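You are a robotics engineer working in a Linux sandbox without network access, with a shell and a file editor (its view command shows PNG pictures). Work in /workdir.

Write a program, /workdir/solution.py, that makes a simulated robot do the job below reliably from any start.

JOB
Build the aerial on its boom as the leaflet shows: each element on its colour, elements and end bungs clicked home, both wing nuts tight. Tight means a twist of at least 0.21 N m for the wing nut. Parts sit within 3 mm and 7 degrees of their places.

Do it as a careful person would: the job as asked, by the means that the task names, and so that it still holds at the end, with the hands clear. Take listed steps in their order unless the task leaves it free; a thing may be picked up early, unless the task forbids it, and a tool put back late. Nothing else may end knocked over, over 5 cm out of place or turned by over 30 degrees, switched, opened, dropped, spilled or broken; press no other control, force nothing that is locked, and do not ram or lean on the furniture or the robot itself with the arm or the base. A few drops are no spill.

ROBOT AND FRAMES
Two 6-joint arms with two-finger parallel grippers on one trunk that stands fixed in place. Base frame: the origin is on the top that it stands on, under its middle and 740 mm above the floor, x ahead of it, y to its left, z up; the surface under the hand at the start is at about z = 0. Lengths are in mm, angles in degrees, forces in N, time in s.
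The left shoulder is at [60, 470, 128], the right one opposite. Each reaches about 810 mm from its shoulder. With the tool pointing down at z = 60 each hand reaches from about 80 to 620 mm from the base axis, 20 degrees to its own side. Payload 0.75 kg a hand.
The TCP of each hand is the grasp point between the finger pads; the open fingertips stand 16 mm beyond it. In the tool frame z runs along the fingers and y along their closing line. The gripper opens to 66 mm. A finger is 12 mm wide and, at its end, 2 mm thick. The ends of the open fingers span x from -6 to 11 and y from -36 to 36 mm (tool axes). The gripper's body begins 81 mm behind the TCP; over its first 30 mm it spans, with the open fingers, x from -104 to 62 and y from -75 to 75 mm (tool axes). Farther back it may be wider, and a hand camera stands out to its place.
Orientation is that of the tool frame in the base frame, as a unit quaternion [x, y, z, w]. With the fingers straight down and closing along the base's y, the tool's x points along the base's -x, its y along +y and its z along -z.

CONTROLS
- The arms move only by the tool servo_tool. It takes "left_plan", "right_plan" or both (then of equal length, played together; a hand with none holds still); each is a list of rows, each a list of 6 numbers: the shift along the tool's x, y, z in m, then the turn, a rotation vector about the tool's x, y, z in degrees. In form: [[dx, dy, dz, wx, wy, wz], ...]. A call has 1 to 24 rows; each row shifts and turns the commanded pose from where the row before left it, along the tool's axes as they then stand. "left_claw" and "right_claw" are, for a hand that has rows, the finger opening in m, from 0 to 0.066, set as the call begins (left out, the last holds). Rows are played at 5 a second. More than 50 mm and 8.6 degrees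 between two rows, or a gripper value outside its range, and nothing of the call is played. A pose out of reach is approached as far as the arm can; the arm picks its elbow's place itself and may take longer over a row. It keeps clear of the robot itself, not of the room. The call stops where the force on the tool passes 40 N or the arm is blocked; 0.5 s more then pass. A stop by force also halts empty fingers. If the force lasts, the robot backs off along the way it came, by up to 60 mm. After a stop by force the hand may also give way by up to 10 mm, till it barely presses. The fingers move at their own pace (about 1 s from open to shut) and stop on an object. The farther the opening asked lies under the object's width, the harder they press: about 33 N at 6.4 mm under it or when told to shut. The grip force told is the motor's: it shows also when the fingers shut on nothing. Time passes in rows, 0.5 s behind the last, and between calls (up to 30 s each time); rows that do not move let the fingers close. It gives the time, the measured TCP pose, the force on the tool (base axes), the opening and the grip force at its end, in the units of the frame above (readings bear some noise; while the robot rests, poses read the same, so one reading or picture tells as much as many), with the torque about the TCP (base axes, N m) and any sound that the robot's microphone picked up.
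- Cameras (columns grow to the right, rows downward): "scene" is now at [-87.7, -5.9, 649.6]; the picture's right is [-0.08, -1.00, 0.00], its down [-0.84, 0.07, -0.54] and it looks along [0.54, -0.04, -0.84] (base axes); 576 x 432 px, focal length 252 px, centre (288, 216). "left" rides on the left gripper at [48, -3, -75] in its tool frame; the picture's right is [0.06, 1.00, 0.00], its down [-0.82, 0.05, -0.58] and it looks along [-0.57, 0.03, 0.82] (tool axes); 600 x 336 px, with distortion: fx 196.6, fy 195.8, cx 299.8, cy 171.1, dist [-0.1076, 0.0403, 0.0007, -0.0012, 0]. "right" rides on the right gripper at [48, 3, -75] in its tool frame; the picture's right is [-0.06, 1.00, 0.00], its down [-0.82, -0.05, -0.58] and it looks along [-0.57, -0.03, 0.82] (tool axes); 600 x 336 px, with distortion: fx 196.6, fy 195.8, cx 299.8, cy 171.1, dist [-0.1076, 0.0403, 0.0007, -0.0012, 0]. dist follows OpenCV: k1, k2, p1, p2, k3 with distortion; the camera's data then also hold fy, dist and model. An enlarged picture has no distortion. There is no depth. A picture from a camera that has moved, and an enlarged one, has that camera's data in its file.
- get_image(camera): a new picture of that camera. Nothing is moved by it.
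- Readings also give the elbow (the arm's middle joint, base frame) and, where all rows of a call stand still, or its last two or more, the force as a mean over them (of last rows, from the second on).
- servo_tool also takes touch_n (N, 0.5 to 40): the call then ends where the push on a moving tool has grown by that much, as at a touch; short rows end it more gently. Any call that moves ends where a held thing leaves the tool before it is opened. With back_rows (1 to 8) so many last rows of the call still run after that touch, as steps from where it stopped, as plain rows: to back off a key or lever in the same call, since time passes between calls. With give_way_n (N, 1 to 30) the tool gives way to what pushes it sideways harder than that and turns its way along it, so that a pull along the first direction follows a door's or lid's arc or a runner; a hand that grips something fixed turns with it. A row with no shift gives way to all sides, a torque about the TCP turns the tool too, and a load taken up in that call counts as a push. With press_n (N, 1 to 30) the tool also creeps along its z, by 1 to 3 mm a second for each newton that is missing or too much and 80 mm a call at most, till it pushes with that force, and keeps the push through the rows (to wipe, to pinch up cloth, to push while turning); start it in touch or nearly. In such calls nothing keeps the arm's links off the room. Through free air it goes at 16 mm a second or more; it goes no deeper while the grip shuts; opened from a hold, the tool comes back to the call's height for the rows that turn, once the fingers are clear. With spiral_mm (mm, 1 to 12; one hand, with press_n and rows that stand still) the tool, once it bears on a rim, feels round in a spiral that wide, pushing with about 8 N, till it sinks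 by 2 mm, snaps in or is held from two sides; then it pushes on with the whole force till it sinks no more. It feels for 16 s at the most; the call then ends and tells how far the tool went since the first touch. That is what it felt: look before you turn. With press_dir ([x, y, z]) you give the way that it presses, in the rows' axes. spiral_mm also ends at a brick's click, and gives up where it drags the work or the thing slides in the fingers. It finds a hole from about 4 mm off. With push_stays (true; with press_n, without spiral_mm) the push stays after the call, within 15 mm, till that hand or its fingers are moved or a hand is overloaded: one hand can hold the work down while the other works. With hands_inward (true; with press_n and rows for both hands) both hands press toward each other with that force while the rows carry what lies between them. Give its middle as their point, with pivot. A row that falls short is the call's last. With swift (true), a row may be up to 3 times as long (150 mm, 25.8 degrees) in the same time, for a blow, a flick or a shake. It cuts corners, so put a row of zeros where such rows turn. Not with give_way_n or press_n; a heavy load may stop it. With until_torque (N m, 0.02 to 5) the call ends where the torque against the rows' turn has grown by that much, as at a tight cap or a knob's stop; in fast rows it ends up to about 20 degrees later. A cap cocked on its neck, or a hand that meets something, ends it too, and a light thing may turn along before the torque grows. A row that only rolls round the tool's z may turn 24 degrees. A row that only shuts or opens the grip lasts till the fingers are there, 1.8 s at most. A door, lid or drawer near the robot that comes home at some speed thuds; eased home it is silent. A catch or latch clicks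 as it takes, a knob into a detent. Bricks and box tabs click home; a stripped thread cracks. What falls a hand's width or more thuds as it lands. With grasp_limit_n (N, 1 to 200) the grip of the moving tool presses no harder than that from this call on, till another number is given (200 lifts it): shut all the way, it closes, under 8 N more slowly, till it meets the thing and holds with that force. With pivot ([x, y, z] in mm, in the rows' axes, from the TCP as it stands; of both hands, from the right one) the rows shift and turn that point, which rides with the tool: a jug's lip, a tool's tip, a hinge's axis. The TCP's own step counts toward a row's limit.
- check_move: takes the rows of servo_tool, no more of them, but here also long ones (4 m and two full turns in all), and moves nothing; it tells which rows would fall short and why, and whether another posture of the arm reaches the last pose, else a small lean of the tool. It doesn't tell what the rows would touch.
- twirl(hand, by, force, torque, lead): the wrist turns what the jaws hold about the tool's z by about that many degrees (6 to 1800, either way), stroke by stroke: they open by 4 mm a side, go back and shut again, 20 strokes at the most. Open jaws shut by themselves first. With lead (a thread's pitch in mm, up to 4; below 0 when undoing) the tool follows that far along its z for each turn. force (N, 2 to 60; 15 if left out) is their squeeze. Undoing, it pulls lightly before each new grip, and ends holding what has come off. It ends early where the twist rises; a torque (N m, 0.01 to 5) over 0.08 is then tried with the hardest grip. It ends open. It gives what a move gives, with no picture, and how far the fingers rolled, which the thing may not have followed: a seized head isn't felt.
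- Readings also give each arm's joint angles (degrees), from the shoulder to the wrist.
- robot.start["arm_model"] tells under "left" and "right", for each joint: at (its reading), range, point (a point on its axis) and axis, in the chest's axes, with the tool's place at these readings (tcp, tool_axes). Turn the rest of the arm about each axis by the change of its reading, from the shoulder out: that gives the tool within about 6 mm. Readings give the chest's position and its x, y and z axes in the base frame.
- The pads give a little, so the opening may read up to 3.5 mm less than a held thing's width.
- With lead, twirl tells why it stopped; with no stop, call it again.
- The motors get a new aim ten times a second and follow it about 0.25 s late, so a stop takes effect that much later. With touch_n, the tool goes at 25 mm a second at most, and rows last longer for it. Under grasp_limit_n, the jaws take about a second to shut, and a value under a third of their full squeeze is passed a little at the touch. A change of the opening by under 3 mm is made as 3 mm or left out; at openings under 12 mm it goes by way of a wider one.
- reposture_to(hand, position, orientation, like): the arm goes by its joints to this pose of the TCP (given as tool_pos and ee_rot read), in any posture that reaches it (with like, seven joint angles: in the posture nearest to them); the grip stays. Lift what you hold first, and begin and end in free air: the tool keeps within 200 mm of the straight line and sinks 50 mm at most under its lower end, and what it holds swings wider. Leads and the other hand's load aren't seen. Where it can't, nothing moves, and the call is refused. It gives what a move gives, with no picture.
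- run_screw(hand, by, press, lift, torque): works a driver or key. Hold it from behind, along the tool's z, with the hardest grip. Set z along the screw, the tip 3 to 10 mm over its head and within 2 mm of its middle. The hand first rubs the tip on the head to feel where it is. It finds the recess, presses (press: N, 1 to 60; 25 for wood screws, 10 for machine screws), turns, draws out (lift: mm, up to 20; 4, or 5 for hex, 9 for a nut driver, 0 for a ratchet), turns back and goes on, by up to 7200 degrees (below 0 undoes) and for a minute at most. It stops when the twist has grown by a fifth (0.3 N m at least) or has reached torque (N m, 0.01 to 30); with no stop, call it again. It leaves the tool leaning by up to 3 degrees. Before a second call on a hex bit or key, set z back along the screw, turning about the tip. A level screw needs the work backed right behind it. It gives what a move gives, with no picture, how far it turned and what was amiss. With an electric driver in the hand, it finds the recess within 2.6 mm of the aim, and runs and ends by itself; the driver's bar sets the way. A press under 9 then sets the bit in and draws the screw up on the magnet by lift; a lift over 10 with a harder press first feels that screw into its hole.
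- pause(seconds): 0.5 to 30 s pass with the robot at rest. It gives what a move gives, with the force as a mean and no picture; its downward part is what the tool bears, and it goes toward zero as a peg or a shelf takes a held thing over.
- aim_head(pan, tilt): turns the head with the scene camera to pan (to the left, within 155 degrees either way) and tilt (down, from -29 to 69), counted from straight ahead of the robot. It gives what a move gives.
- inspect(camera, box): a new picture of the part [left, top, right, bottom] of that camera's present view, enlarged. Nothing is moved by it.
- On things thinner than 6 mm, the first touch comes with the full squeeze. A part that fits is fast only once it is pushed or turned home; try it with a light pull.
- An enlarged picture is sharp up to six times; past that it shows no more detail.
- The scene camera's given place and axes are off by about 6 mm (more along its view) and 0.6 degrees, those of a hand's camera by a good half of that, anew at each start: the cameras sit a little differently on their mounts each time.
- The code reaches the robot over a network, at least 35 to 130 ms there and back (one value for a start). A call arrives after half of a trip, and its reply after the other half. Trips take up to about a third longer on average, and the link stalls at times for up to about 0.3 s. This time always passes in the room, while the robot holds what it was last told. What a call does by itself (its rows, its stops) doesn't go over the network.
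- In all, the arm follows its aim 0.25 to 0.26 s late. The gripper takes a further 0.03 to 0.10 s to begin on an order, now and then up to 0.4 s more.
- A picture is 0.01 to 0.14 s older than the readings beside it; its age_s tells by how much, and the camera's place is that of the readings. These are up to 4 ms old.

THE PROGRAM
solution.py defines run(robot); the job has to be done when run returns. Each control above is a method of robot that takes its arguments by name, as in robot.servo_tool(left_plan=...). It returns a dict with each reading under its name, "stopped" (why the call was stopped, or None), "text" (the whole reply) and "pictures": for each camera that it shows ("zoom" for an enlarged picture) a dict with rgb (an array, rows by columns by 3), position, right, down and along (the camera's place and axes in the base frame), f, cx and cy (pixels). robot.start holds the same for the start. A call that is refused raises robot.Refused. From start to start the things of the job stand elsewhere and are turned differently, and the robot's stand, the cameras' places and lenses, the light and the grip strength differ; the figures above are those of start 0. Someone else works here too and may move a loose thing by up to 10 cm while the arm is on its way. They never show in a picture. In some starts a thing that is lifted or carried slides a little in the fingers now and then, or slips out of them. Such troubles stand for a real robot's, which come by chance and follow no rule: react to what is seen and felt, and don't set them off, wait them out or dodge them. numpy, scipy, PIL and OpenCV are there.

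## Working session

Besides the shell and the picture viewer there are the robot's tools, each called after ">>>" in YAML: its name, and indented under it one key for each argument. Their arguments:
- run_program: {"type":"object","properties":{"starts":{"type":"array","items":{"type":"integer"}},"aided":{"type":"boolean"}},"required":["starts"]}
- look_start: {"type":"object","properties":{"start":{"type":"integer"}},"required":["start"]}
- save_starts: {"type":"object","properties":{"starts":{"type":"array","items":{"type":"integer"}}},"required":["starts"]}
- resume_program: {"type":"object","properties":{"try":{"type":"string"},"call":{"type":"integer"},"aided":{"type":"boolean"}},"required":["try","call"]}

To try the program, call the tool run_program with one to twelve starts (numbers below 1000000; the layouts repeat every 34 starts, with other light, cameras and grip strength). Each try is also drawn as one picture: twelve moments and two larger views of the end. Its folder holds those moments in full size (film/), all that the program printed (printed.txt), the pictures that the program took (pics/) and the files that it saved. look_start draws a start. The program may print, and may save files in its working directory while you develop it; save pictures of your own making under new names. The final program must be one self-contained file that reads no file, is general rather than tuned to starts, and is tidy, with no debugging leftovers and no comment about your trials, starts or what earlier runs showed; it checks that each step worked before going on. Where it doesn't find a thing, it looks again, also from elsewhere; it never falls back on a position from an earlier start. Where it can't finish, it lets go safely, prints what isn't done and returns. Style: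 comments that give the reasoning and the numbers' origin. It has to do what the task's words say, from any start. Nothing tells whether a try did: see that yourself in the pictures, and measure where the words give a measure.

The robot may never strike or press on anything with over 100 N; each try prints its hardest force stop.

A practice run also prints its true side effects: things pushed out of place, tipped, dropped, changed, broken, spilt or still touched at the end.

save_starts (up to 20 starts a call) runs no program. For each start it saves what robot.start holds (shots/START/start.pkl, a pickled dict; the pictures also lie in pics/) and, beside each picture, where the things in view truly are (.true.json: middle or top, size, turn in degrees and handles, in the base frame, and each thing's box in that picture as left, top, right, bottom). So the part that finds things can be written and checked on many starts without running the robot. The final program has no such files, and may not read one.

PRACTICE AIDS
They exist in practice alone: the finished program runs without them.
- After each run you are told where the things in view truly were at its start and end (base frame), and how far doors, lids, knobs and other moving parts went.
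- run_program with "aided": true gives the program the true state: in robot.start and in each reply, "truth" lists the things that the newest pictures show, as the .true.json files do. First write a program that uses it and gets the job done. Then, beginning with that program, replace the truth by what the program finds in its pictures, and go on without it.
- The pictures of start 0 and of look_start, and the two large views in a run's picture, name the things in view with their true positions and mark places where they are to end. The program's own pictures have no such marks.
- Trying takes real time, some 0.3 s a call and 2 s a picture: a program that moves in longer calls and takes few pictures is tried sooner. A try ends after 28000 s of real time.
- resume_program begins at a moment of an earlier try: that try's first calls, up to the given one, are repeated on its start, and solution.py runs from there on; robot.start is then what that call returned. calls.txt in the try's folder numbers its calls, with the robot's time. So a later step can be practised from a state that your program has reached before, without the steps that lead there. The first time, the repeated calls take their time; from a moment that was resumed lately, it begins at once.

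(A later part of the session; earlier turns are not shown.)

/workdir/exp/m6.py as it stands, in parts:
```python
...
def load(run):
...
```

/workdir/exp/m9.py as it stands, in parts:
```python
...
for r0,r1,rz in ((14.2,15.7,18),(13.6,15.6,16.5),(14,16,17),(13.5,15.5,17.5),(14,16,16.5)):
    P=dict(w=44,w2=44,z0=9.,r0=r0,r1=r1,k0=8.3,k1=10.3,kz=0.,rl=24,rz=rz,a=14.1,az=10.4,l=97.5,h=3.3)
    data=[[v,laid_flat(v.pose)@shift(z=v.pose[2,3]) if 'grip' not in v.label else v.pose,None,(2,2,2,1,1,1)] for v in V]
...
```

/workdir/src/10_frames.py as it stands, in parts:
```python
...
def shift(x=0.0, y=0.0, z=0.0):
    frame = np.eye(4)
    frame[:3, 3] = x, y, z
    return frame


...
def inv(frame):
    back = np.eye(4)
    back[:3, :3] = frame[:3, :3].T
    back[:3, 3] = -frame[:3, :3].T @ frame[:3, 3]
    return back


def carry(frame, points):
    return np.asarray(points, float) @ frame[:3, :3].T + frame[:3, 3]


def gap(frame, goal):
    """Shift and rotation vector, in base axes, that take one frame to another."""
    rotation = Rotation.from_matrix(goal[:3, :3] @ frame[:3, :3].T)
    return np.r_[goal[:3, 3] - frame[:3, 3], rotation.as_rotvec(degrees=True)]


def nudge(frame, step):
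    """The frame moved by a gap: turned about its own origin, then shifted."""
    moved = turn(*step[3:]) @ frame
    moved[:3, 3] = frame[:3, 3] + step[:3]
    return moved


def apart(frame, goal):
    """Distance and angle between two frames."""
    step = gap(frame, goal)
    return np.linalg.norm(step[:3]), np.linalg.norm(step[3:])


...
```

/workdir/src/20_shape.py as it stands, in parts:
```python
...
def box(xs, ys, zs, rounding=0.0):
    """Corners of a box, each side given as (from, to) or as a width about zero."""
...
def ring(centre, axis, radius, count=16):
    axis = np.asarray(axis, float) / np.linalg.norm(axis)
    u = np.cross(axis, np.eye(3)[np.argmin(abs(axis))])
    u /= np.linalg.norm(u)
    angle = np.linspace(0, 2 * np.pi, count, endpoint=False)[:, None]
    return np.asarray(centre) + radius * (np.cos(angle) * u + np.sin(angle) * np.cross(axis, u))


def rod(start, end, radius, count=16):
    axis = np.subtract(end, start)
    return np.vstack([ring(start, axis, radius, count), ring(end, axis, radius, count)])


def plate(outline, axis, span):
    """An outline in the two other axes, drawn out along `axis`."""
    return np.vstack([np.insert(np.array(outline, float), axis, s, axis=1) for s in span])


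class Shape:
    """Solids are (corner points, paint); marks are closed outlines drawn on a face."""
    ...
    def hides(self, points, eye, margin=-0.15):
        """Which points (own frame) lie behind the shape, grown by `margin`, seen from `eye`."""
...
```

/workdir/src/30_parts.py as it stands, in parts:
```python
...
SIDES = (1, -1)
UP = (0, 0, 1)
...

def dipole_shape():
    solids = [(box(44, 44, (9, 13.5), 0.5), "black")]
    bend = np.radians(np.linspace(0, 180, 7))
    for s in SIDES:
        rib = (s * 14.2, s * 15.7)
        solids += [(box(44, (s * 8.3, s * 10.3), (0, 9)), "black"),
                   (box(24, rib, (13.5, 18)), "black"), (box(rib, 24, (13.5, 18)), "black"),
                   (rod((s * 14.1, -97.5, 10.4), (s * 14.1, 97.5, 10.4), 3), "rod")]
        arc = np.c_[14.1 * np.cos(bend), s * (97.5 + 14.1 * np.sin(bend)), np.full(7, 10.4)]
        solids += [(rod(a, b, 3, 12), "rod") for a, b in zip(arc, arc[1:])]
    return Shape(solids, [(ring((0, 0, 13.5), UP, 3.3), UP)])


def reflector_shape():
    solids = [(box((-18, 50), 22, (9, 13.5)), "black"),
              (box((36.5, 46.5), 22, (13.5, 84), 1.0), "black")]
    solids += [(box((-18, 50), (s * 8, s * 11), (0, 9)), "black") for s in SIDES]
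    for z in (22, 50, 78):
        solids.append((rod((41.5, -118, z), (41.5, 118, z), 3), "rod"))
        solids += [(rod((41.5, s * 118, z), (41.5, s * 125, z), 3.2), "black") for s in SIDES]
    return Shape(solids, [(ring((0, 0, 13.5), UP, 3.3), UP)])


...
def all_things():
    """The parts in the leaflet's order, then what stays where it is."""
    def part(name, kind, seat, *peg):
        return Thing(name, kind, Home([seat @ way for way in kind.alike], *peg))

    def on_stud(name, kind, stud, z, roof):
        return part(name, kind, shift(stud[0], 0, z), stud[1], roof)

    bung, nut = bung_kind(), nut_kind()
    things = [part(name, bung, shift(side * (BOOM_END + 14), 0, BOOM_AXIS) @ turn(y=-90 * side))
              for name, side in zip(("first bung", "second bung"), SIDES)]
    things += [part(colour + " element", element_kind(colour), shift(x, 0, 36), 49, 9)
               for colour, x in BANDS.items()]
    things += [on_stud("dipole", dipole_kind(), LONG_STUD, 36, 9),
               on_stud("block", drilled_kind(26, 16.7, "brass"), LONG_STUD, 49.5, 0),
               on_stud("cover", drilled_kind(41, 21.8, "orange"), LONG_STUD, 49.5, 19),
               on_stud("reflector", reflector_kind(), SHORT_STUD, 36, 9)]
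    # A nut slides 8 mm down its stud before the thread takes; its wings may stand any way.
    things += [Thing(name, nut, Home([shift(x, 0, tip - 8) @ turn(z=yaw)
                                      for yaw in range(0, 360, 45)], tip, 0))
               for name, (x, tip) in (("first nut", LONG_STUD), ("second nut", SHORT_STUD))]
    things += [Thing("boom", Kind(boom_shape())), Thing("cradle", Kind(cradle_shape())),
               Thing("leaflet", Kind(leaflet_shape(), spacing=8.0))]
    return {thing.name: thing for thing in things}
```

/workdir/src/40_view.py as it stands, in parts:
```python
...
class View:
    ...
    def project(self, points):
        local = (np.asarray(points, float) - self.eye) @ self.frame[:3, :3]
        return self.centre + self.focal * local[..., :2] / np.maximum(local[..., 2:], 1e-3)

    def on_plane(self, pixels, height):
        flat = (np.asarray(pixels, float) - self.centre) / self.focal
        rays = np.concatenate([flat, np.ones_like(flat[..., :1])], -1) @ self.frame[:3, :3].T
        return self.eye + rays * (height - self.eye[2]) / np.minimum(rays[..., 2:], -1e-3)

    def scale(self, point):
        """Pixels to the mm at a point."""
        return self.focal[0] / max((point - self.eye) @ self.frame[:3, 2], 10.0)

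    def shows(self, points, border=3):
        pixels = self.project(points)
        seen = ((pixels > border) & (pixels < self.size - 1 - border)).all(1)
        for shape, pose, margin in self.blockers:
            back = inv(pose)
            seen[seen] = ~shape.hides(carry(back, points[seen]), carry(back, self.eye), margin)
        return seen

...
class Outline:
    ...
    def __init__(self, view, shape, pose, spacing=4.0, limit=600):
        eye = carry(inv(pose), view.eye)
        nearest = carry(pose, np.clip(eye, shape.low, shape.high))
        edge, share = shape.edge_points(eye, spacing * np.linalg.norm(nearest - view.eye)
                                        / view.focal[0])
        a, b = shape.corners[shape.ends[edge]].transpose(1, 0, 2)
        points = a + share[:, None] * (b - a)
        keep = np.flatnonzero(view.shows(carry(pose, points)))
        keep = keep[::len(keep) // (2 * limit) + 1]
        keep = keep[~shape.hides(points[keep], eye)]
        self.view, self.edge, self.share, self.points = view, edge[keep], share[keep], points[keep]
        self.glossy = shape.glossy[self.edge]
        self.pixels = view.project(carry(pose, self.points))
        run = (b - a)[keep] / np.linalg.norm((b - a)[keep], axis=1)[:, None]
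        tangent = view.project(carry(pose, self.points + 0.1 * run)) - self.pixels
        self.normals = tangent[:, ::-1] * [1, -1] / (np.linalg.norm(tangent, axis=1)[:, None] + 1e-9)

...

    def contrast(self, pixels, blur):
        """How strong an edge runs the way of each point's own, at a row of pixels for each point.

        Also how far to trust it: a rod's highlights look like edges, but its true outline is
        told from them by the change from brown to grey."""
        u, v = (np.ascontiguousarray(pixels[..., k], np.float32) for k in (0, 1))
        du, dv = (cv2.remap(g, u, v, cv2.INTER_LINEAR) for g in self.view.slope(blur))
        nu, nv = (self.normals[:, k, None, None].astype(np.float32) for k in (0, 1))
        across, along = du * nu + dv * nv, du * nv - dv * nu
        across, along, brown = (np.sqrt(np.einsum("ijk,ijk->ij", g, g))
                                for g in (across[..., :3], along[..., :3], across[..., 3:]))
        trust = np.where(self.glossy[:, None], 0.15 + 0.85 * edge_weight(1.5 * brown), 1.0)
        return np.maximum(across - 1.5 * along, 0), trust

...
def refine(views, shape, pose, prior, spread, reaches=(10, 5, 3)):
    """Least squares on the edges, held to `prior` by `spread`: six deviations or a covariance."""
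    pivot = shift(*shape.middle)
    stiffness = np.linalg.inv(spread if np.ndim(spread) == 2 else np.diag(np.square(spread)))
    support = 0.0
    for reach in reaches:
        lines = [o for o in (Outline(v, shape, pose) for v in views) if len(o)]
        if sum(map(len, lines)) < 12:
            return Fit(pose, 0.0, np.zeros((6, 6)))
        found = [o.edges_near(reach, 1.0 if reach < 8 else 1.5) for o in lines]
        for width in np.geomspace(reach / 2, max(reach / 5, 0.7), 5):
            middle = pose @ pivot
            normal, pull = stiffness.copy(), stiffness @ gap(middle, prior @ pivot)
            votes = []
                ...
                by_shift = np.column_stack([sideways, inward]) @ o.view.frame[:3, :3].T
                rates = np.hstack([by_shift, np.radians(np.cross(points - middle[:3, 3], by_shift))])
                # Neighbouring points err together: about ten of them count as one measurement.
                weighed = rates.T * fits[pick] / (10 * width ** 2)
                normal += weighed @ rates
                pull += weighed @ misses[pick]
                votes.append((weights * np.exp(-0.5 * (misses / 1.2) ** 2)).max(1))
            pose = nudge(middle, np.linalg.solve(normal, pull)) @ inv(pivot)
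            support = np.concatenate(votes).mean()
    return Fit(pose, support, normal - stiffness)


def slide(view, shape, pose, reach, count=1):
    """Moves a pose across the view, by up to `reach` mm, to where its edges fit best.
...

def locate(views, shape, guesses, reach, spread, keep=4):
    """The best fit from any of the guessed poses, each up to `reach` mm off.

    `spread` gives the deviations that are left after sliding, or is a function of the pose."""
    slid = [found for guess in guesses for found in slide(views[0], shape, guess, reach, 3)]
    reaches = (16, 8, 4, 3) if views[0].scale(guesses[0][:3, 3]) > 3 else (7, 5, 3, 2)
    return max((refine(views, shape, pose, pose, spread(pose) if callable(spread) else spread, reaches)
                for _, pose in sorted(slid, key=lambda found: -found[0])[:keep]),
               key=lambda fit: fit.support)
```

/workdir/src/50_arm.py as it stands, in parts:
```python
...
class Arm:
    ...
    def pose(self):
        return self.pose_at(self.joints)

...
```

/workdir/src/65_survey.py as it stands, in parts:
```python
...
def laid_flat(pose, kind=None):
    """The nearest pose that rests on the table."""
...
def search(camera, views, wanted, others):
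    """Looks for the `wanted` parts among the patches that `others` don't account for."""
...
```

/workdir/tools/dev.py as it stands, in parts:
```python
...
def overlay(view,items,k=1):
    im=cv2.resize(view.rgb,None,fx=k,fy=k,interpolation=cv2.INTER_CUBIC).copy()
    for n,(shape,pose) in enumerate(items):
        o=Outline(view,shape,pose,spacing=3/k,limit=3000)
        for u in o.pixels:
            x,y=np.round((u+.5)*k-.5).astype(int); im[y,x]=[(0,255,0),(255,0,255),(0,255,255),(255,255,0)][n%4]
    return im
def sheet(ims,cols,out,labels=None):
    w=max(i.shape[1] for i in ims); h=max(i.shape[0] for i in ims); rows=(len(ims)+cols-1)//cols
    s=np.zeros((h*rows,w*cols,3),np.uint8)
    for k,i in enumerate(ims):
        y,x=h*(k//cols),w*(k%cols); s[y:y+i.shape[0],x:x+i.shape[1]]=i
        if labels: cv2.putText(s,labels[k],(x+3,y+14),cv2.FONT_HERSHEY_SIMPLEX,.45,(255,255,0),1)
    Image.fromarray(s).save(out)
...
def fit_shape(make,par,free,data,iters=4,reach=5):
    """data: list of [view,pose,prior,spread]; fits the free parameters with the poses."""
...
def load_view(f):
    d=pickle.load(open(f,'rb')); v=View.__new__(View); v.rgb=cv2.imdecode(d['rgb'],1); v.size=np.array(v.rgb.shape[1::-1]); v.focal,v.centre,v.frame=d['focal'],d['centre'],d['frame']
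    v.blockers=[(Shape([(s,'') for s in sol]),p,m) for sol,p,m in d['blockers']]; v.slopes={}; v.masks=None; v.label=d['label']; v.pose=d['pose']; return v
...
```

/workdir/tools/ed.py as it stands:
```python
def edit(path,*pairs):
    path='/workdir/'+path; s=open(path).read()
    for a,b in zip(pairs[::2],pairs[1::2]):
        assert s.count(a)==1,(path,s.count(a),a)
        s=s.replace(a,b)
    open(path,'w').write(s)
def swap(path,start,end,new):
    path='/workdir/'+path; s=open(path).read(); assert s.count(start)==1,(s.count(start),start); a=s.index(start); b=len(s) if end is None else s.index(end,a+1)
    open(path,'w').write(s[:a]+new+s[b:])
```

View /tmp/a.png

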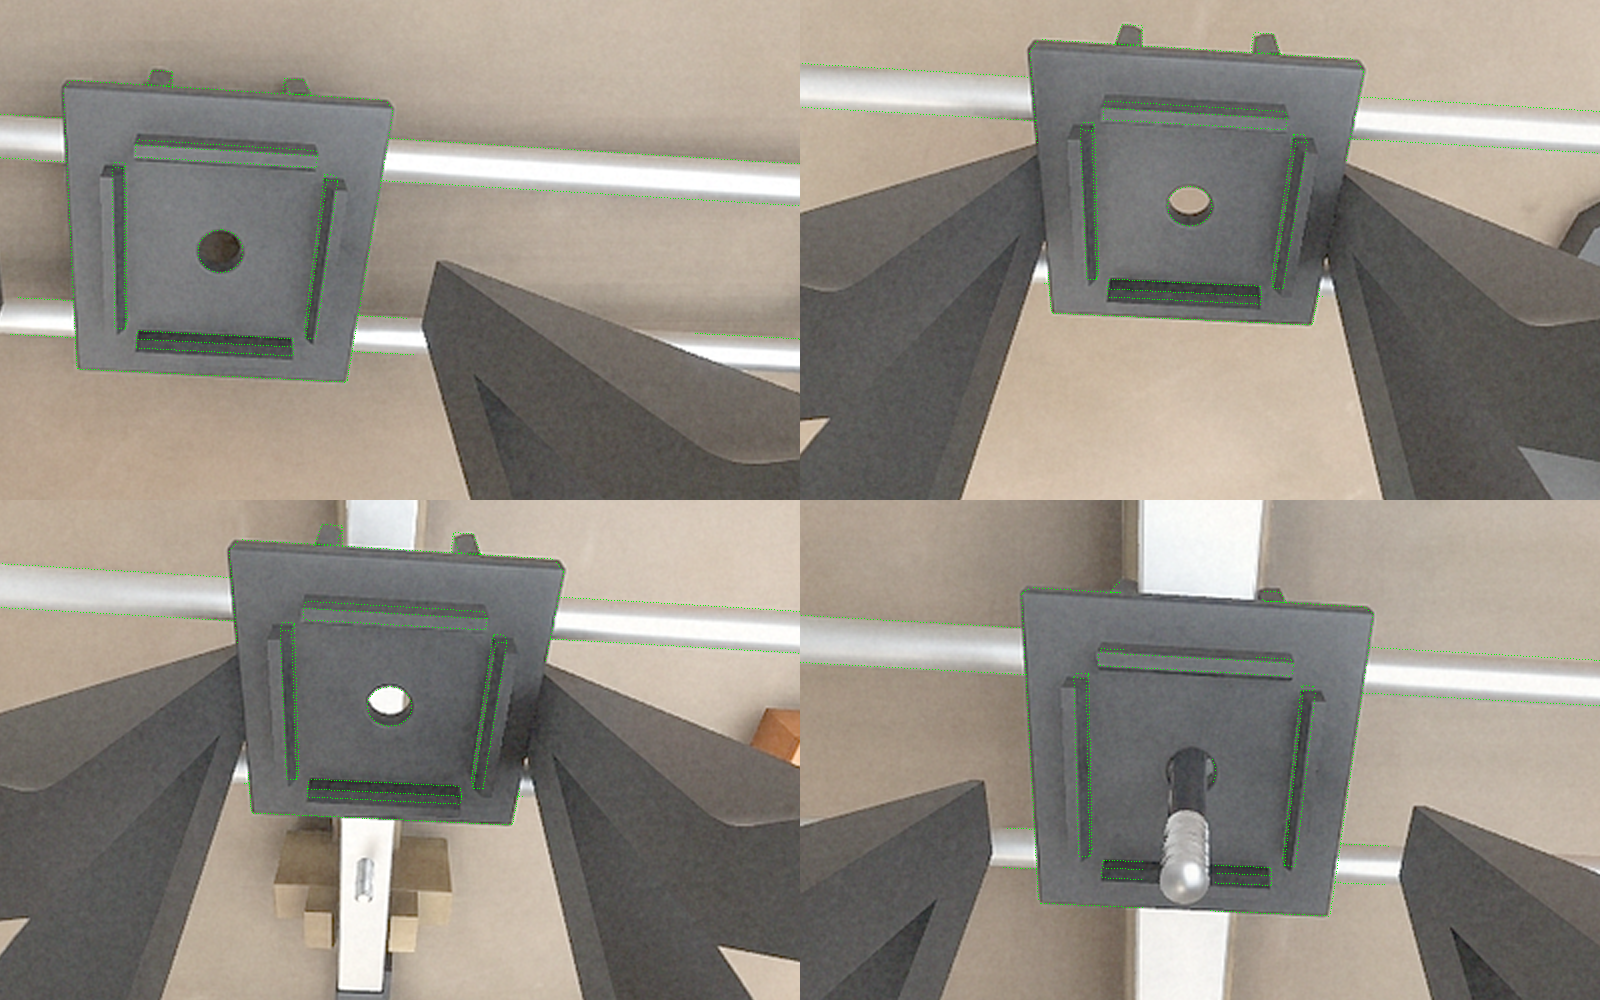

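```bash
cd /workdir && sed -i 's/for r0,r1,rz in .*/for r0,r1,rz in ((14,16.5,17),(13.8,16.2,18),(14,17,17.5),(14,16.5,17.5)):/; s/k0=8.3,k1=10.3,kz=0./k0=8.,k1=11.,kz=-2./' exp/m9.py && python3 exp/m9.py; python3 - <<'E'
import json
for s in (1,6):
    for t in json.load(open(f'/workdir/shots/{s}/pics/000_scene.true.json'))['things']:
        if s==1: print(t['name'],t['centre'],t['size'],t.get('tilt'))
E
```

```text
{'w2': (44.79, 0.13), 'z0': (7.81, 0.35), 'r0': (14.1, 0.04), 'r1': (16.58, 0.07), 'k0': (8.48, 0.2), 'k1': (11.56, 0.18), 'kz': (-2.62, 0.6), 'rl': (24.87, 0.19), 'rz': (16.49, 0.13), 'a': (14.35, 0.05), 'az': (10.4, 0.13), 'l': (98.94, 0.41), 'h': (3.45, 0.08)} [0.46 0.52 0.56 0.49 0.49 0.51 0.5  0.49 0.36 0.48 0.51 0.51 0.54 0.56 0.49]
[[1.8, -1.1], [0.9, -0.5], [1.2, 0.6], [-0.8, 0.8], [0.3, -0.9], [-0.1, 1.2], [-0.4, 1.4], [-0.7, 1.6], [-4.7, -0.4], [-0.5, 0.4], [0.5, -0.1], [0.2, -0.2], [1.0, -0.4], [-2.0, -0.3], [-0.3, 0.1]]
{'w2': (44.98, 0.13), 'z0': (7.67, 0.35), 'r0': (14.15, 0.04), 'r1': (16.24, 0.06), 'k0': (8.59, 0.2), 'k1': (11.68, 0.18), 'kz': (-3.34, 0.62), 'rl': (24.92, 0.19), 'rz': (16.62, 0.13), 'a': (14.33, 0.05), 'az': (10.36, 0.14), 'l': (99.35, 0.41), 'h': (3.45, 0.08)} [0.47 0.52 0.56 0.49 0.49 0.52 0.5  0.5  0.36 0.47 0.52 0.52 0.54 0.57 0.5 ]
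[[2.5, -1.4], [1.2, -0.6], [1.2, 0.6], [-0.5, 0.2], [0.7, -1.5], [-0.9, 2.1], [-0.8, 1.8], [-0.7, 1.8], [-5.0, -0.2], [-1.1, 0.3], [1.7, 0.2], [1.3, -0.1], [0.9, -0.4], [-2.0, -0.3], [1.5, 0.1]]
{'w2': (44.73, 0.13), 'z0': (7.6, 0.34), 'r0': (14.1, 0.04), 'r1': (16.95, 0.07), 'k0': (8.49, 0.2), 'k1': (11.56, 0.17), 'kz': (-2.65, 0.59), 'rl': (24.87, 0.18), 'rz': (16.27, 0.13), 'a': (14.4, 0.05), 'az': (10.35, 0.13), 'l': (98.8, 0.42), 'h': (3.46, 0.09)} [0.45 0.53 0.57 0.5  0.49 0.51 0.48 0.5  0.37 0.48 0.51 0.5  0.55 0.57 0.49]
[[0.2, -0.4], [0.8, -0.3], [1.0, 0.7], [-1.0, 0.3], [-0.0, -0.4], [0.1, 0.9], [-0.4, 1.5], [-0.5, 1.6], [-5.5, -0.3], [0.2, 0.5], [0.0, -0.2], [0.3, -0.2], [0.5, -0.4], [-2.4, -0.3], [-0.1, -0.0]]
{'w2': (44.79, 0.13), 'z0': (7.79, 0.35), 'r0': (14.1, 0.04), 'r1': (16.65, 0.07), 'k0': (8.52, 0.2), 'k1': (11.57, 0.17), 'kz': (-2.72, 0.61), 'rl': (24.85, 0.18), 'rz': (16.5, 0.13), 'a': (14.36, 0.05), 'az': (10.43, 0.13), 'l': (98.89, 0.42), 'h': (3.45, 0.08)} [0.46 0.52 0.56 0.48 0.48 0.5  0.48 0.5  0.36 0.48 0.52 0.51 0.53 0.57 0.49]
[[0.9, -0.8], [1.1, -0.4], [1.3, 0.5], [-0.6, -0.1], [0.3, -0.8], [-0.1, 1.2], [-0.4, 1.5], [-0.7, 1.7], [-4.9, -0.2], [-0.4, 0.4], [0.5, -0.0], [0.3, -0.2], [1.1, -0.3], [-1.9, -0.3], [-0.2, 0.1]]
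loop dipole [275.0, 403.0, 9.0] [44.0, 229.0, 18.0] 0
brass matching block [514.0, 45.0, 9.0] [26.0, 26.0, 17.0] 0
orange rain cover [295.0, 19.0, 11.0] [41.0, 41.0, 22.0] 0
three-rod reflector [376.0, 294.0, 42.0] [68.0, 250.0, 84.0] 0
red element [320.0, -521.0, 9.0] [18.0, 176.0, 24.0] 90
yellow element [463.0, -284.0, 9.0] [18.0, 164.0, 24.0] 90
green element [431.0, -28.0, 9.0] [18.0, 152.0, 24.0] 90
blue element [109.0, -229.0, 9.0] [18.0, 140.0, 24.0] 90
white element [161.0, -27.0, 9.0] [18.0, 128.0, 24.0] 90
wing nut [367.0, -382.0, 7.0] [33.0, 14.0, 18.0] 90
wing nut [459.0, -346.0, 7.0] [33.0, 14.0, 18.0] 90
black end bung [315.0, 187.0, 12.0] [17.0, 17.0, 24.0] 180
black end bung [237.0, 70.0, 12.0] [17.0, 17.0, 24.0] 180
aerial boom [378.0, -10.0, 56.0] [480.0, 15.0, 53.0] 0
leaflet [676.0, -3.0, 133.0] [420.0, 193.0, 265.0] 0
```

View /tmp/a.png

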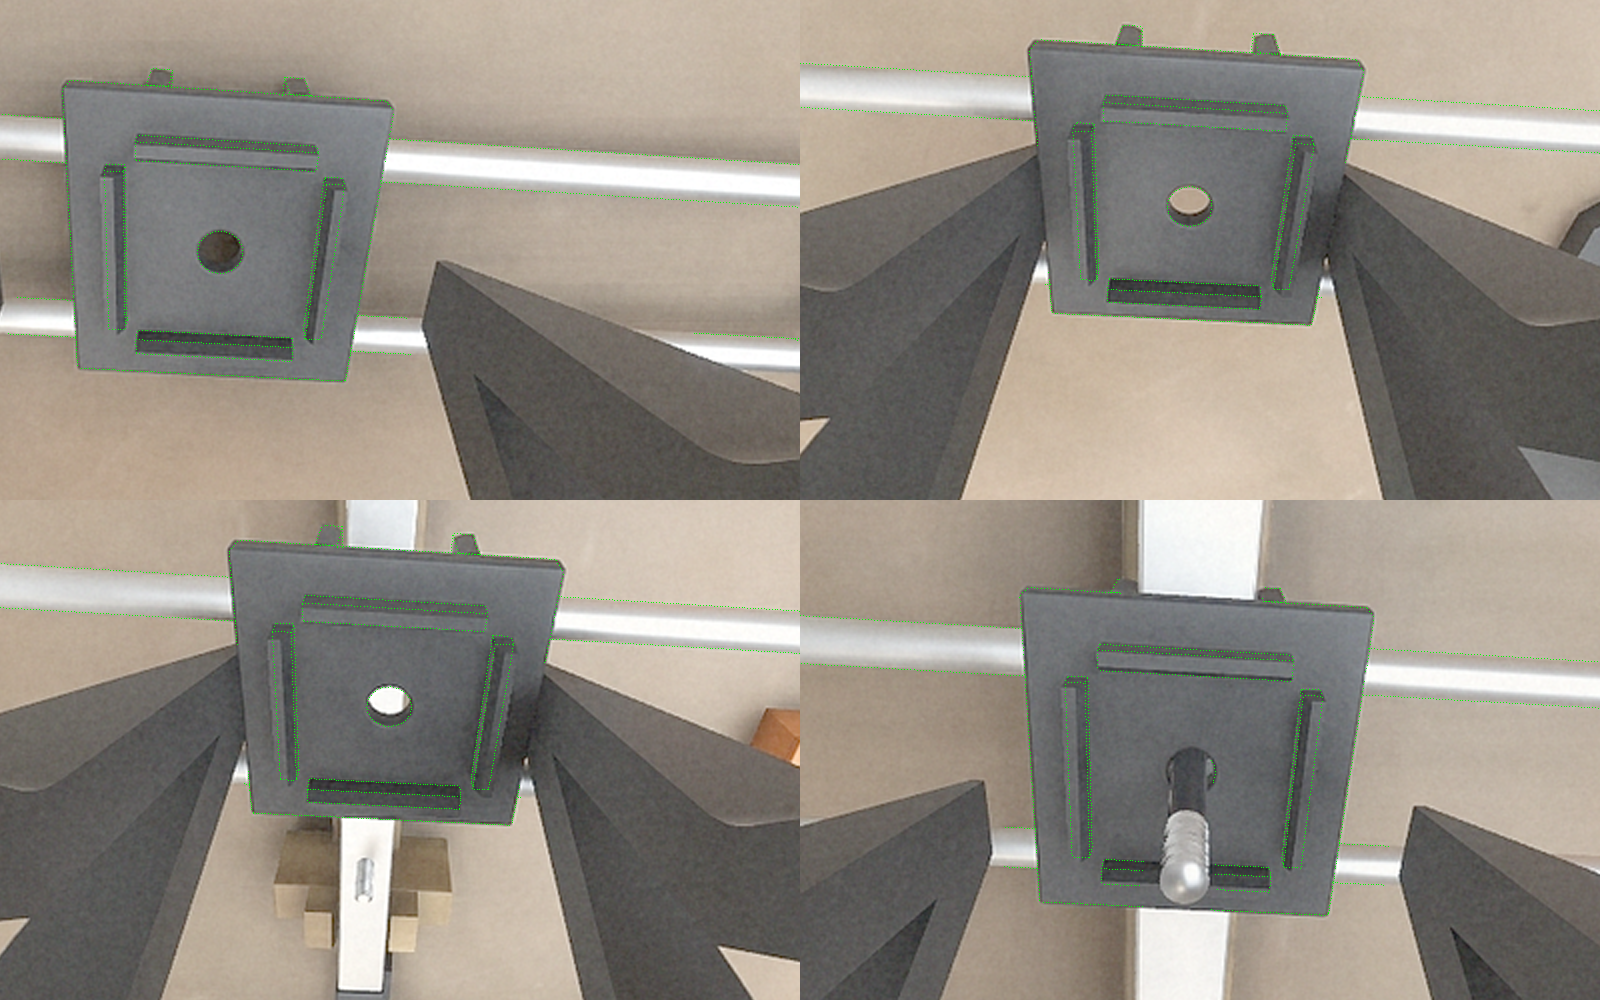

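```bash
cd /workdir && grep -h TRUTH runs/02[4-9]*/printed.txt runs/03*/printed.txt | grep -v boom | cut -c1-150 | sort | uniq | grep -E "dipole|block|cover|reflector|nut" | awk '{print}' | head -40; ls runs/036_start1 | grep -v '^v' 
```

```text
   TRUTH brass matching block [377.0, -41.0, 57.0] -90.0 0 {'foot_top_z': [49.0, 66.0]}
   TRUTH loop dipole [377.0, -42.0, 45.0] 90.0 0 {'foot_top_z': [36.0, 54.0]}
   TRUTH orange rain cover [376.0, -42.0, 60.0] 0.0 0 {'foot_top_z': [49.0, 71.0]}
   TRUTH three-rod reflector [377.0, 57.0, 78.0] -89.0 0 {'foot_top_z': [36.0, 120.0]}
   TRUTH tool block [368.0, 770.0, 35.0] 0.0 0 {'foot_top_z': [0.0, 70.0]}
   TRUTH wing nut [120.0, -277.0, 7.0] -94.0 90 {'foot_top_z': [0.0, 14.0]}
   TRUTH wing nut [376.0, -40.0, 98.0] -91.0 11 {'foot_top_z': [86.0, 110.0]}
   TRUTH wing nut [379.0, -43.0, 102.0] -90.0 1 {'foot_top_z': [93.0, 111.0]}
calls.txt
film
film.png
log.txt
pics
printed.txt
solution.py
state143.pkl
state221.pkl
state301.pkl
state461.pkl
state534.pkl
state620.pkl
state681.pkl
state783.pkl
state828.pkl
```

```bash
cd /workdir && cat > exp/m9.py <<'E'
exec(open('/workdir/tools/dev.py').read())
import re
def dip(P):
    solids = [(box(P['w'], P['w2'], (P['z0'], 13), P['rd']), "black")]
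    bend = np.radians(np.linspace(0, 180, 7))
    for s in SIDES:
        rib = [(s * P['r0'], 13), (s * P['r1'], 13), (s * P['r1'], P['rz']), (s * P['r2'], P['rz'])]
        solids += [(box(P['kl'], (s * P['k0'], s * P['k1']), (0, P['z0'])), "black"),
                   (plate(rib, 0, (-P['rl']/2, P['rl']/2)), "black"), (plate(rib, 1, (-P['rl']/2, P['rl']/2)), "black"),
                   (rod((s * P['a'], -P['l'], P['az']), (s * P['a'], P['l'], P['az']), 3), "rod")]
        arc = np.c_[P['a'] * np.cos(bend), s * (P['l'] + P['a'] * np.sin(bend)), np.full(7, P['az'])]
        solids += [(rod(a, b, 3, 12), "rod") for a, b in zip(arc, arc[1:])]
    return Shape(solids, [(ring((0, 0, 13), UP, P['h']), UP)])
V=[load_view(f) for f in sorted(glob.glob('runs/0[23]*/v*.pkl')) if re.search('(spot|grip) dipole',pickle.load(open(f,'rb'))['label'])]+[load_view('runs/036_start1/v207.pkl')]
V=[v for v in V if '0.37' not in v.label]
for r0,r2,r1,rz,rd in ((13.8,14,16.8,16,.3),(13.3,14.8,16.5,18,.3),(13.3,14.8,16.5,18,1.),(13.8,14,16.8,16,1)):
    P=dict(w=44,w2=44,z0=9.,r0=r0,r1=r1,r2=r2,k0=8.,k1=11.,kl=44.,rl=24.5,rz=rz,a=14.1,az=10.,l=97.5,h=3.4,rd=rd)
    data=[[v,laid_flat(v.pose)@shift(z=v.pose[2,3]) if 'grip' not in v.label else v.pose,None,(2,2,2,1,1,1)] for v in V]
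    sh=fit_shape(dip,P,['z0','r0','r1','r2','k0','k1','kl','rl','rz','a','az','h'],data,iters=5,reach=4)
    print([gap(laid_flat(d[1]),d[1])[2:5].round(1).tolist() for d in data])
E
python3 exp/m9.py
```

```text
{'z0': (8.98, 0.28), 'r0': (14.07, 0.05), 'r1': (16.74, 0.06), 'r2': (13.86, 0.05), 'k0': (8.15, 0.18), 'k1': (11.11, 0.18), 'kl': (43.99, 0.27), 'rl': (24.47, 0.18), 'rz': (15.71, 0.14), 'a': (14.21, 0.04), 'az': (10.17, 0.13), 'h': (3.41, 0.08)} [0.46 0.53 0.57 0.48 0.48 0.5  0.48 0.5  0.48 0.5  0.51 0.55 0.56 0.48]
[[-0.4, 1.6, -0.8], [0.4, 0.1, -0.2], [53.7, 0.5, 0.8], [45.1, -0.8, 0.7], [0.1, -0.2, -0.1], [0.9, 0.4, 0.6], [1.0, 0.2, 0.9], [59.6, -0.1, 0.8], [35.0, 0.9, 0.6], [-0.5, -0.6, -0.1], [0.4, 0.2, -0.4], [59.8, -0.2, -0.6], [91.3, -3.2, -0.4], [36.3, -1.0, 0.0]]
{'z0': (9.11, 0.29), 'r0': (14.04, 0.05), 'r1': (16.67, 0.05), 'r2': (14.87, 0.05), 'k0': (8.14, 0.2), 'k1': (11.11, 0.18), 'kl': (44.21, 0.27), 'rl': (24.35, 0.16), 'rz': (18.23, 0.13), 'a': (14.15, 0.04), 'az': (10.12, 0.13), 'h': (3.39, 0.08)} [0.5  0.54 0.62 0.47 0.52 0.54 0.52 0.53 0.54 0.52 0.54 0.59 0.6  0.54]
[[-0.1, 0.9, -0.7], [0.3, 0.5, -0.4], [53.7, 0.7, 0.9], [41.2, 1.1, -2.4], [0.3, 0.4, -1.0], [0.7, -0.1, 1.3], [0.8, -0.2, 1.2], [59.4, -0.3, 1.2], [34.9, -0.1, 0.5], [-0.1, 1.0, -0.0], [0.3, 0.4, -0.2], [59.5, 0.0, -0.3], [91.0, -2.8, -0.3], [36.0, -0.0, 0.2]]
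{'z0': (8.93, 0.3), 'r0': (13.91, 0.05), 'r1': (16.55, 0.05), 'r2': (14.74, 0.04), 'k0': (8.06, 0.2), 'k1': (11.02, 0.18), 'kl': (44.21, 0.27), 'rl': (24.18, 0.16), 'rz': (18.2, 0.14), 'a': (14.03, 0.04), 'az': (9.96, 0.13), 'h': (3.36, 0.08)} [0.5  0.53 0.61 0.46 0.5  0.53 0.51 0.52 0.53 0.51 0.53 0.58 0.6  0.54]
[[0.7, 1.1, -1.1], [1.0, 0.7, -0.7], [54.3, 0.9, 0.6], [42.0, 1.2, -2.7], [1.5, 0.1, -1.3], [1.5, -0.1, 1.6], [1.6, -0.2, 1.7], [60.0, -0.5, 1.5], [35.7, -0.7, 0.7], [0.9, 1.4, -0.2], [1.1, 0.8, -0.4], [60.2, 0.3, -0.4], [91.7, -2.5, -0.3], [36.7, 0.3, 0.2]]
{'z0': (8.62, 0.3), 'r0': (13.92, 0.05), 'r1': (16.95, 0.06), 'r2': (13.82, 0.05), 'k0': (8.07, 0.19), 'k1': (11.02, 0.18), 'kl': (44.0, 0.27), 'rl': (24.53, 0.19), 'rz': (14.93, 0.14), 'a': (14.14, 0.04), 'az': (9.83, 0.13), 'h': (3.37, 0.09)} [0.46 0.5  0.55 0.43 0.48 0.5  0.47 0.48 0.48 0.49 0.5  0.54 0.55 0.48]
[[0.4, 1.0, -0.8], [1.2, -0.0, -0.5], [54.6, 0.2, 0.8], [42.0, 1.0, -2.6], [0.9, 0.1, -0.9], [1.4, 0.0, 1.6], [1.8, 0.2, 1.2], [60.6, 0.1, 0.5], [35.7, 0.3, 0.8], [0.5, -0.5, -0.4], [1.2, 0.7, -0.5], [60.6, -0.3, -0.6], [92.2, -3.3, -0.5], [36.9, 0.6, -0.3]]
```

```bash
cd /workdir && python3 - <<'E'
import sys; sys.path.insert(0,'tools')
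from ed import *
swap('src/30_parts.py','def dipole_shape','def reflector_shape','''def dipole_shape():
    solids = [(box(44, 44, (9, 13), 0.3), "black")]
    bend = np.radians(np.linspace(0, 180, 7))
    for s in SIDES:
        rib = [(s * 14, 13), (s * 16.6, 13), (s * 16.6, 18.1), (s * 14.8, 18.1)]
        solids += [(plate(rib, axis, (-12.1, 12.1)), "black") for axis in (0, 1)]
        solids += [(box(44, (s * 8.1, s * 11.1), (0, 9)), "black"),
                   (rod((s * 14.1, -97.5, 10), (s * 14.1, 97.5, 10), 3), "rod")]
        arc = np.c_[14.1 * np.cos(bend), s * (97.5 + 14.1 * np.sin(bend)), np.full(7, 10.0)]
        solids += [(rod(a, b, 3, 12), "rod") for a, b in zip(arc, arc[1:])]
    return Shape(solids, [(ring((0, 0, 13), UP, 3.4), UP)])


''')
edit('src/30_parts.py','LONG_STUD, 49.5, 0)','LONG_STUD, 49, 0)','LONG_STUD, 49.5, 19)','LONG_STUD, 49, 19)')
E
cat > exp/b1.py <<'E'
"""benchmark of locate on saved views: how often does a perturbed start come back to the pose found from the good one"""
exec(open('/workdir/tools/dev.py').read())
import re
T=all_things(); rng=np.random.default_rng(0)
files=sorted(f for p in sys.argv[1:] for f in glob.glob(p))
tot=bad=0; S={}; t=time.time(); ims=[]; labs=[]
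for f in files:
    lab=pickle.load(open(f,'rb'))['label']; m=re.match(r'(spot|grip) (.*) [\d.]+$',lab)
    if not m or float(lab.split()[-1])<.25: continue
    p=T[m[2]]; v=load_view(f)
    sp=p.kind.resting_spread if m[1]=='spot' else (3,3,3,2,2,2)
    fits=[]
    for k in range(5):
        g=nudge(v.pose@shift(*p.shape.middle),np.r_[rng.normal(0,1,3)*(3,3,1),rng.normal(0,1,3)*(.7,.7,1.5)]*(k>0))@shift(*-p.shape.middle)
        fits.append(locate([v],p.shape,[g],12,sp))
    best=max(fits,key=lambda f:f.support)
    e=[np.linalg.norm(v.project(carry(x.pose,p.shape.solids[0]))-v.project(carry(best.pose,p.shape.solids[0])),axis=1).max()/v.scale(best.pose[:3,3]) for x in fits]
    tot+=5; bad+=sum(x>1.2 for x in e); S.setdefault(m[2].split()[-1],[]).append(best.support)
    if max(e)>1.2:
        print(f[5:],lab,np.array(e),np.array([x.support for x in fits]))
        w=fits[int(np.argmax(e))]; im=overlay(v,[(p.shape,best.pose),(p.shape,w.pose)],2); c=(v.project(carry(best.pose,p.kind.core.mean(0)))*2).astype(int)
        ims.append(im[max(c[1]-150,0):c[1]+150,max(c[0]-150,0):c[0]+150]); labs.append(f[5:8]+f[-9:-4])
print(bad,'of',tot,'%.0fs'%(time.time()-t)); print({k:np.percentile(s,(0,10,50)).round(2).tolist() for k,s in S.items()})
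if ims: sheet(ims[:24],6,'/tmp/a.png',labs)
E
OMP_NUM_THREADS=1 python3 exp/b1.py 'runs/036*/v1*.pkl' 'runs/036*/v20*.pkl' 'runs/02[4-9]*/v*.pkl'
```

```text
024_start19/v017.pkl grip dipole 0.51 [0.   3.31 0.01 1.64 3.49] [0.61 0.37 0.61 0.49 0.33]
024_start19/v018.pkl grip dipole 0.42 [2.95 3.52 3.19 0.   2.97] [0.45 0.34 0.35 0.53 0.45]
024_start19/v020.pkl spot dipole 0.48 [0.13 0.   3.29 0.18 0.2 ] [0.54 0.54 0.28 0.53 0.53]
024_start19/v022.pkl grip dipole 0.46 [0.   0.12 0.05 3.73 3.87] [0.53 0.53 0.52 0.32 0.28]
024_start19/v023.pkl grip dipole 0.37 [0.01 4.68 0.   2.18 0.02] [0.5  0.34 0.5  0.39 0.5 ]
024_start19/v040.pkl grip cover 0.66 [1.26 0.13 0.07 0.   1.27] [0.67 0.67 0.67 0.67 0.66]
024_start19/v043.pkl spot reflector 0.66 [0.   0.92 0.13 1.12 5.71] [0.66 0.61 0.65 0.6  0.4 ]
026_start19/v009.pkl grip first nut 0.36 [0.38 1.16 0.   1.39 0.49] [0.39 0.37 0.42 0.37 0.4 ]
027_start19/v004.pkl grip first nut 0.27 [1.43 1.39 1.5  0.   1.62] [0.25 0.25 0.25 0.34 0.24]
036_start1/v139.pkl spot red element 0.66 [0.   0.58 0.56 0.51 2.02] [0.68 0.41 0.64 0.64 0.24]
036_start1/v141.pkl grip red element 0.71 [0.06 7.69 0.19 0.13 0.  ] [0.7  0.22 0.7  0.7  0.71]
036_start1/v142.pkl grip red element 0.45 [0.04 1.29 3.88 0.   0.01] [0.45 0.36 0.32 0.45 0.44]
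036_start1/v146.pkl spot yellow element 0.56 [0.35 0.31 0.47 3.1  0.  ] [0.56 0.55 0.55 0.28 0.56]
036_start1/v151.pkl spot yellow element 0.51 [0.17 0.24 5.61 0.12 0.  ] [0.52 0.52 0.44 0.5  0.52]
036_start1/v158.pkl spot green element 0.44 [0.17 0.67 0.   6.07 0.25] [0.43 0.43 0.44 0.25 0.43]
036_start1/v163.pkl spot green element 0.33 [0.   4.89 0.53 0.26 5.37] [0.35 0.33 0.32 0.34 0.35]
036_start1/v177.pkl spot blue element 0.64 [0.08 0.84 6.18 0.18 0.  ] [0.63 0.6  0.5  0.63 0.64]
036_start1/v195.pkl spot white element 0.50 [0.38 0.   0.48 1.2  0.18] [0.49 0.51 0.48 0.48 0.51]
036_start1/v196.pkl grip white element 0.40 [0.11 0.   0.11 0.08 2.05] [0.41 0.41 0.4  0.4  0.35]
036_start1/v197.pkl grip white element 0.41 [0.   0.15 0.08 3.71 0.05] [0.41 0.4  0.41 0.32 0.4 ]
036_start1/v201.pkl spot dipole 0.47 [0.12 3.27 0.19 0.   0.16] [0.52 0.28 0.51 0.52 0.51]
036_start1/v203.pkl grip dipole 0.50 [0.   2.6  3.38 3.28 0.04] [0.59 0.46 0.43 0.43 0.59]
036_start1/v204.pkl grip dipole 0.52 [0.02 2.7  2.69 0.03 0.  ] [0.6  0.44 0.43 0.6  0.61]
39 of 790 73s
{'dipole': [0.49, 0.5, 0.53], 'block': [0.83, 0.85, 0.9], 'cover': [0.67, 0.81, 0.9], 'reflector': [0.51, 0.51, 0.59], 'nut': [0.34, 0.57, 0.66], 'bung': [0.63, 0.73, 0.82], 'element': [0.34, 0.42, 0.57]}
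```

View /tmp/a.png

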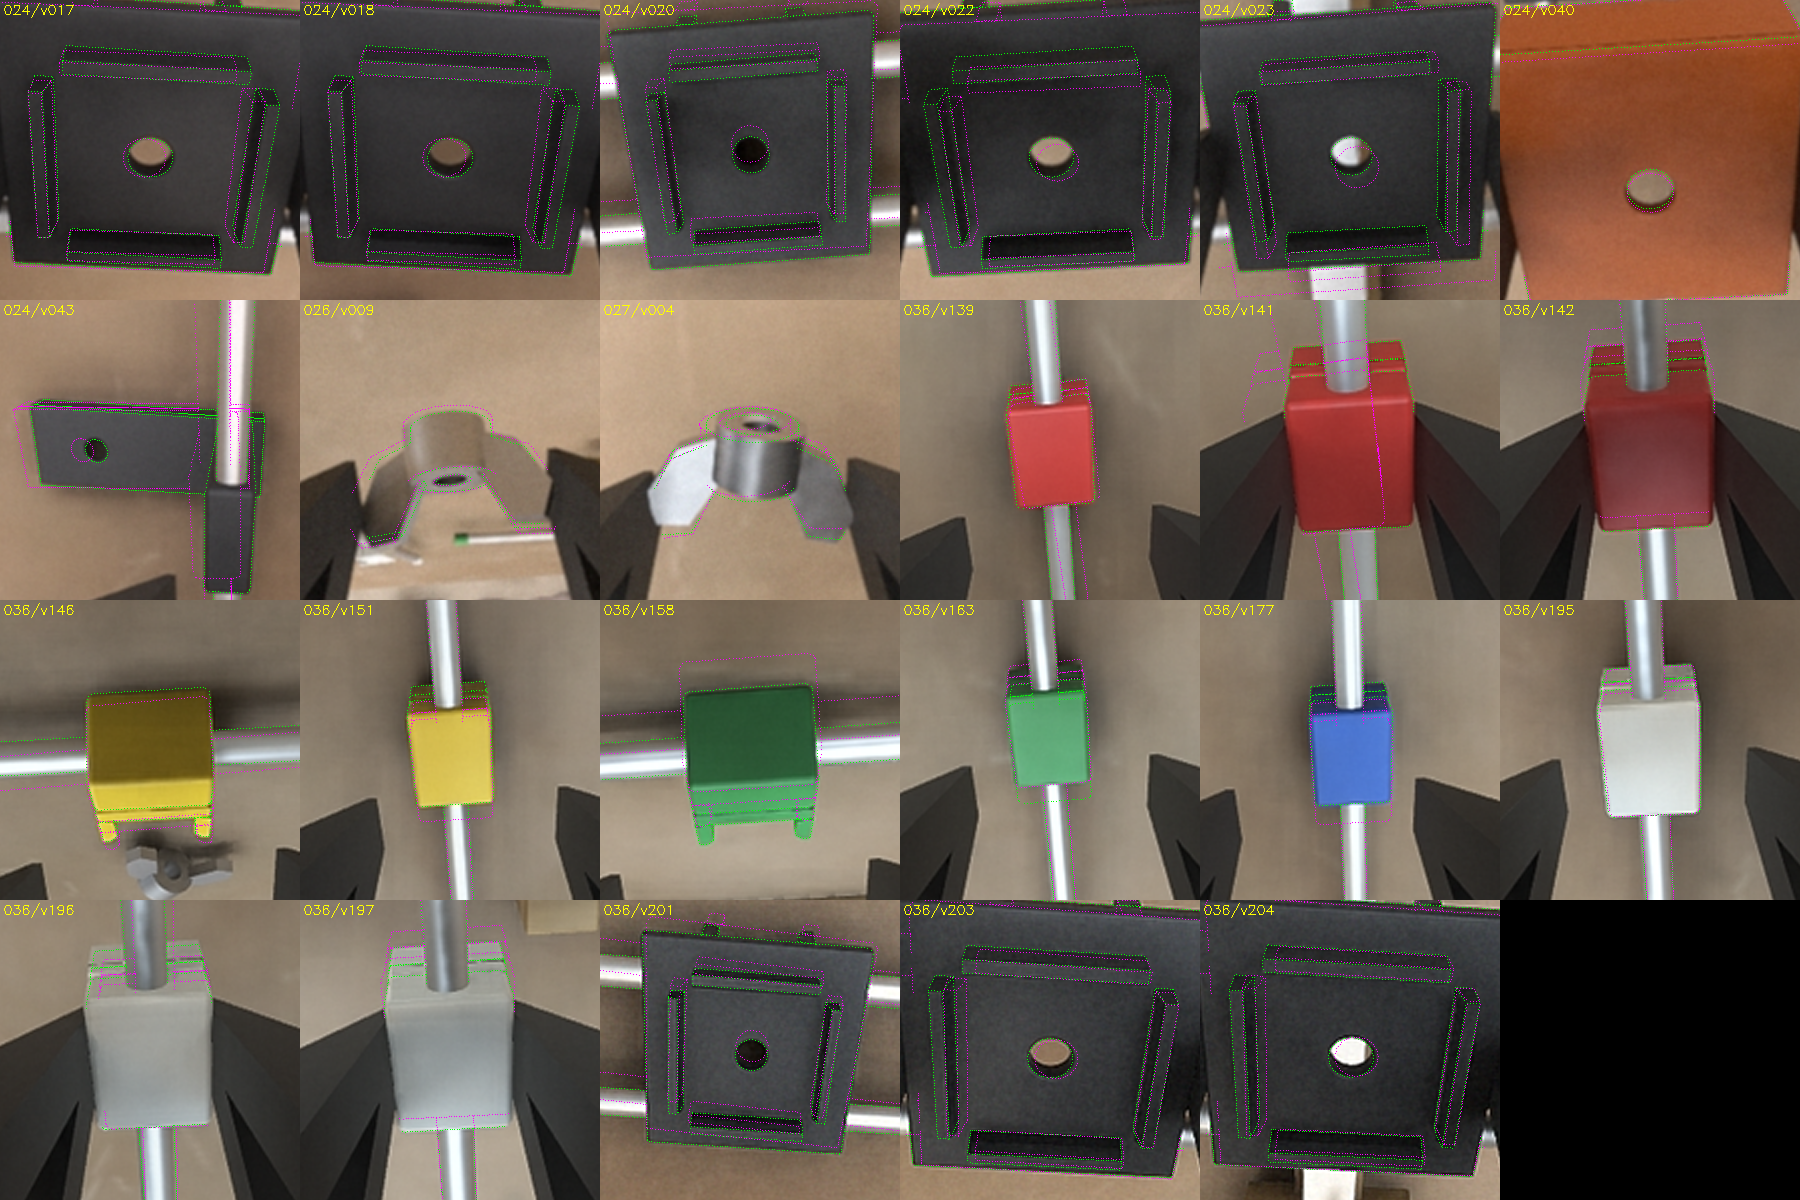

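```bash
cd /workdir && python3 - <<'E'
import sys; sys.path.insert(0,'tools')
from ed import *
edit('src/40_view.py',
'''        self.glossy = shape.glossy[self.edge]
''','''        self.shape, self.pose, self.glossy = shape, pose, shape.glossy[self.edge]
''',
'''    def contrast(self, pixels, blur):''','''    def sureness(self):
        """How surely each point shows. A crease may lie between two faces that are lit alike,
        and from close by a rod mirrors the table out to its outline."""
        view, back = self.view, inv(self.pose)
        beside = np.vstack([self.pixels + 2 * side * self.normals for side in SIDES])
        covered = self.shape.hides(carry(back, view.eye + 2000 * view.rays(beside)),
                                   carry(back, view.eye), 0.0)
        scale = view.scale(carry(self.pose, self.points.mean(0)))
        return (np.where(covered.reshape(2, -1).all(0), 0.4, 1.0)
                * np.where(self.glossy, min(1.0, scale ** -1.5), 1.0))

    def contrast(self, pixels, blur):''',
'''    def on_plane(self, pixels, height):
        flat = (np.asarray(pixels, float) - self.centre) / self.focal
        rays = np.concatenate([flat, np.ones_like(flat[..., :1])], -1) @ self.frame[:3, :3].T
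''','''    def rays(self, pixels):
        flat = (np.asarray(pixels, float) - self.centre) / self.focal
        return np.concatenate([flat, np.ones_like(flat[..., :1])], -1) @ self.frame[:3, :3].T

    def on_plane(self, pixels, height):
        rays = self.rays(pixels)
''',
'''            support = np.concatenate(votes).mean()
    return''','''    support = np.average(np.concatenate(votes), weights=np.concatenate([o.sureness() for o in lines]))
    return''',
'''    support = 0.0
    for reach in reaches:''','''    for reach in reaches:''')
swap('src/40_view.py','def locate(',None,'''def locate(views, shape, guesses, reach, spread, keep=4):
    """The best fit from any of the guessed poses, each up to `reach` mm off.

    `spread` gives the deviations that are left after sliding, or is a function of the pose."""
    view, middle = views[0], shift(*shape.middle)
    close = view.scale(carry(guesses[0], shape.middle)) > 3

    def best_of(poses, reaches):
        return max((refine(views, shape, pose, pose, spread(pose) if callable(spread) else spread,
                           reaches) for pose in poses), key=lambda fit: fit.support)

    slid = [found for guess in guesses for found in slide(view, shape, guess, reach, 3)]
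    fit = best_of([pose for _, pose in sorted(slid, key=lambda found: -found[0])[:keep]],
                  (16, 8, 4, 3) if close else (7, 5, 3, 2))
    # An edge may have caught on its neighbour; the true pose then lies a few mm to one side.
    for _ in range(3):
        level = min(guesses, key=lambda guess: apart(guess, fit.pose)[1]).copy() @ middle
        level[:3, 3] = carry(fit.pose, shape.middle)
        steps = ring((0, 0, 0), view.frame[:3, 2], 3.0, 6)
        other = best_of([shift(*step) @ fit.pose for step in steps] + [level @ inv(middle)],
                        (8, 4, 3) if close else (5, 3, 2))
        if other.support < fit.support + 0.015:
            break
        fit = other
    return fit

''')
E
OMP_NUM_THREADS=1 python3 exp/b1.py 'runs/036*/v1*.pkl' 'runs/036*/v20*.pkl' 'runs/02[4-9]*/v*.pkl'
```

```text
024_start19/v023.pkl grip dipole 0.37 [0.08 1.99 0.   0.03 0.03] [0.61 0.44 0.62 0.61 0.61]
024_start19/v046.pkl grip reflector 0.52 [0.05 0.   0.04 0.04 2.08] [0.61 0.61 0.6  0.61 0.6 ]
026_start19/v009.pkl grip first nut 0.36 [0.15 0.58 1.26 1.33 0.  ] [0.48 0.43 0.4  0.36 0.5 ]
027_start19/v004.pkl grip first nut 0.27 [1.95 2.06 2.19 0.   2.53] [0.34 0.33 0.34 0.58 0.27]
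036_start1/v151.pkl spot yellow element 0.51 [0.17 0.24 1.5  0.13 0.  ] [0.62 0.62 0.49 0.61 0.63]
036_start1/v196.pkl grip white element 0.40 [0.   0.17 0.21 0.06 2.19] [0.45 0.43 0.45 0.44 0.4 ]
036_start1/v201.pkl spot dipole 0.47 [0.   1.59 0.09 0.11 0.05] [0.61 0.54 0.61 0.61 0.61]
11 of 790 192s
{'dipole': [0.6, 0.61, 0.64], 'block': [0.84, 0.87, 0.91], 'cover': [0.72, 0.86, 0.91], 'reflector': [0.61, 0.61, 0.65], 'nut': [0.46, 0.56, 0.67], 'bung': [0.63, 0.79, 0.88], 'element': [0.45, 0.58, 0.7]}
```

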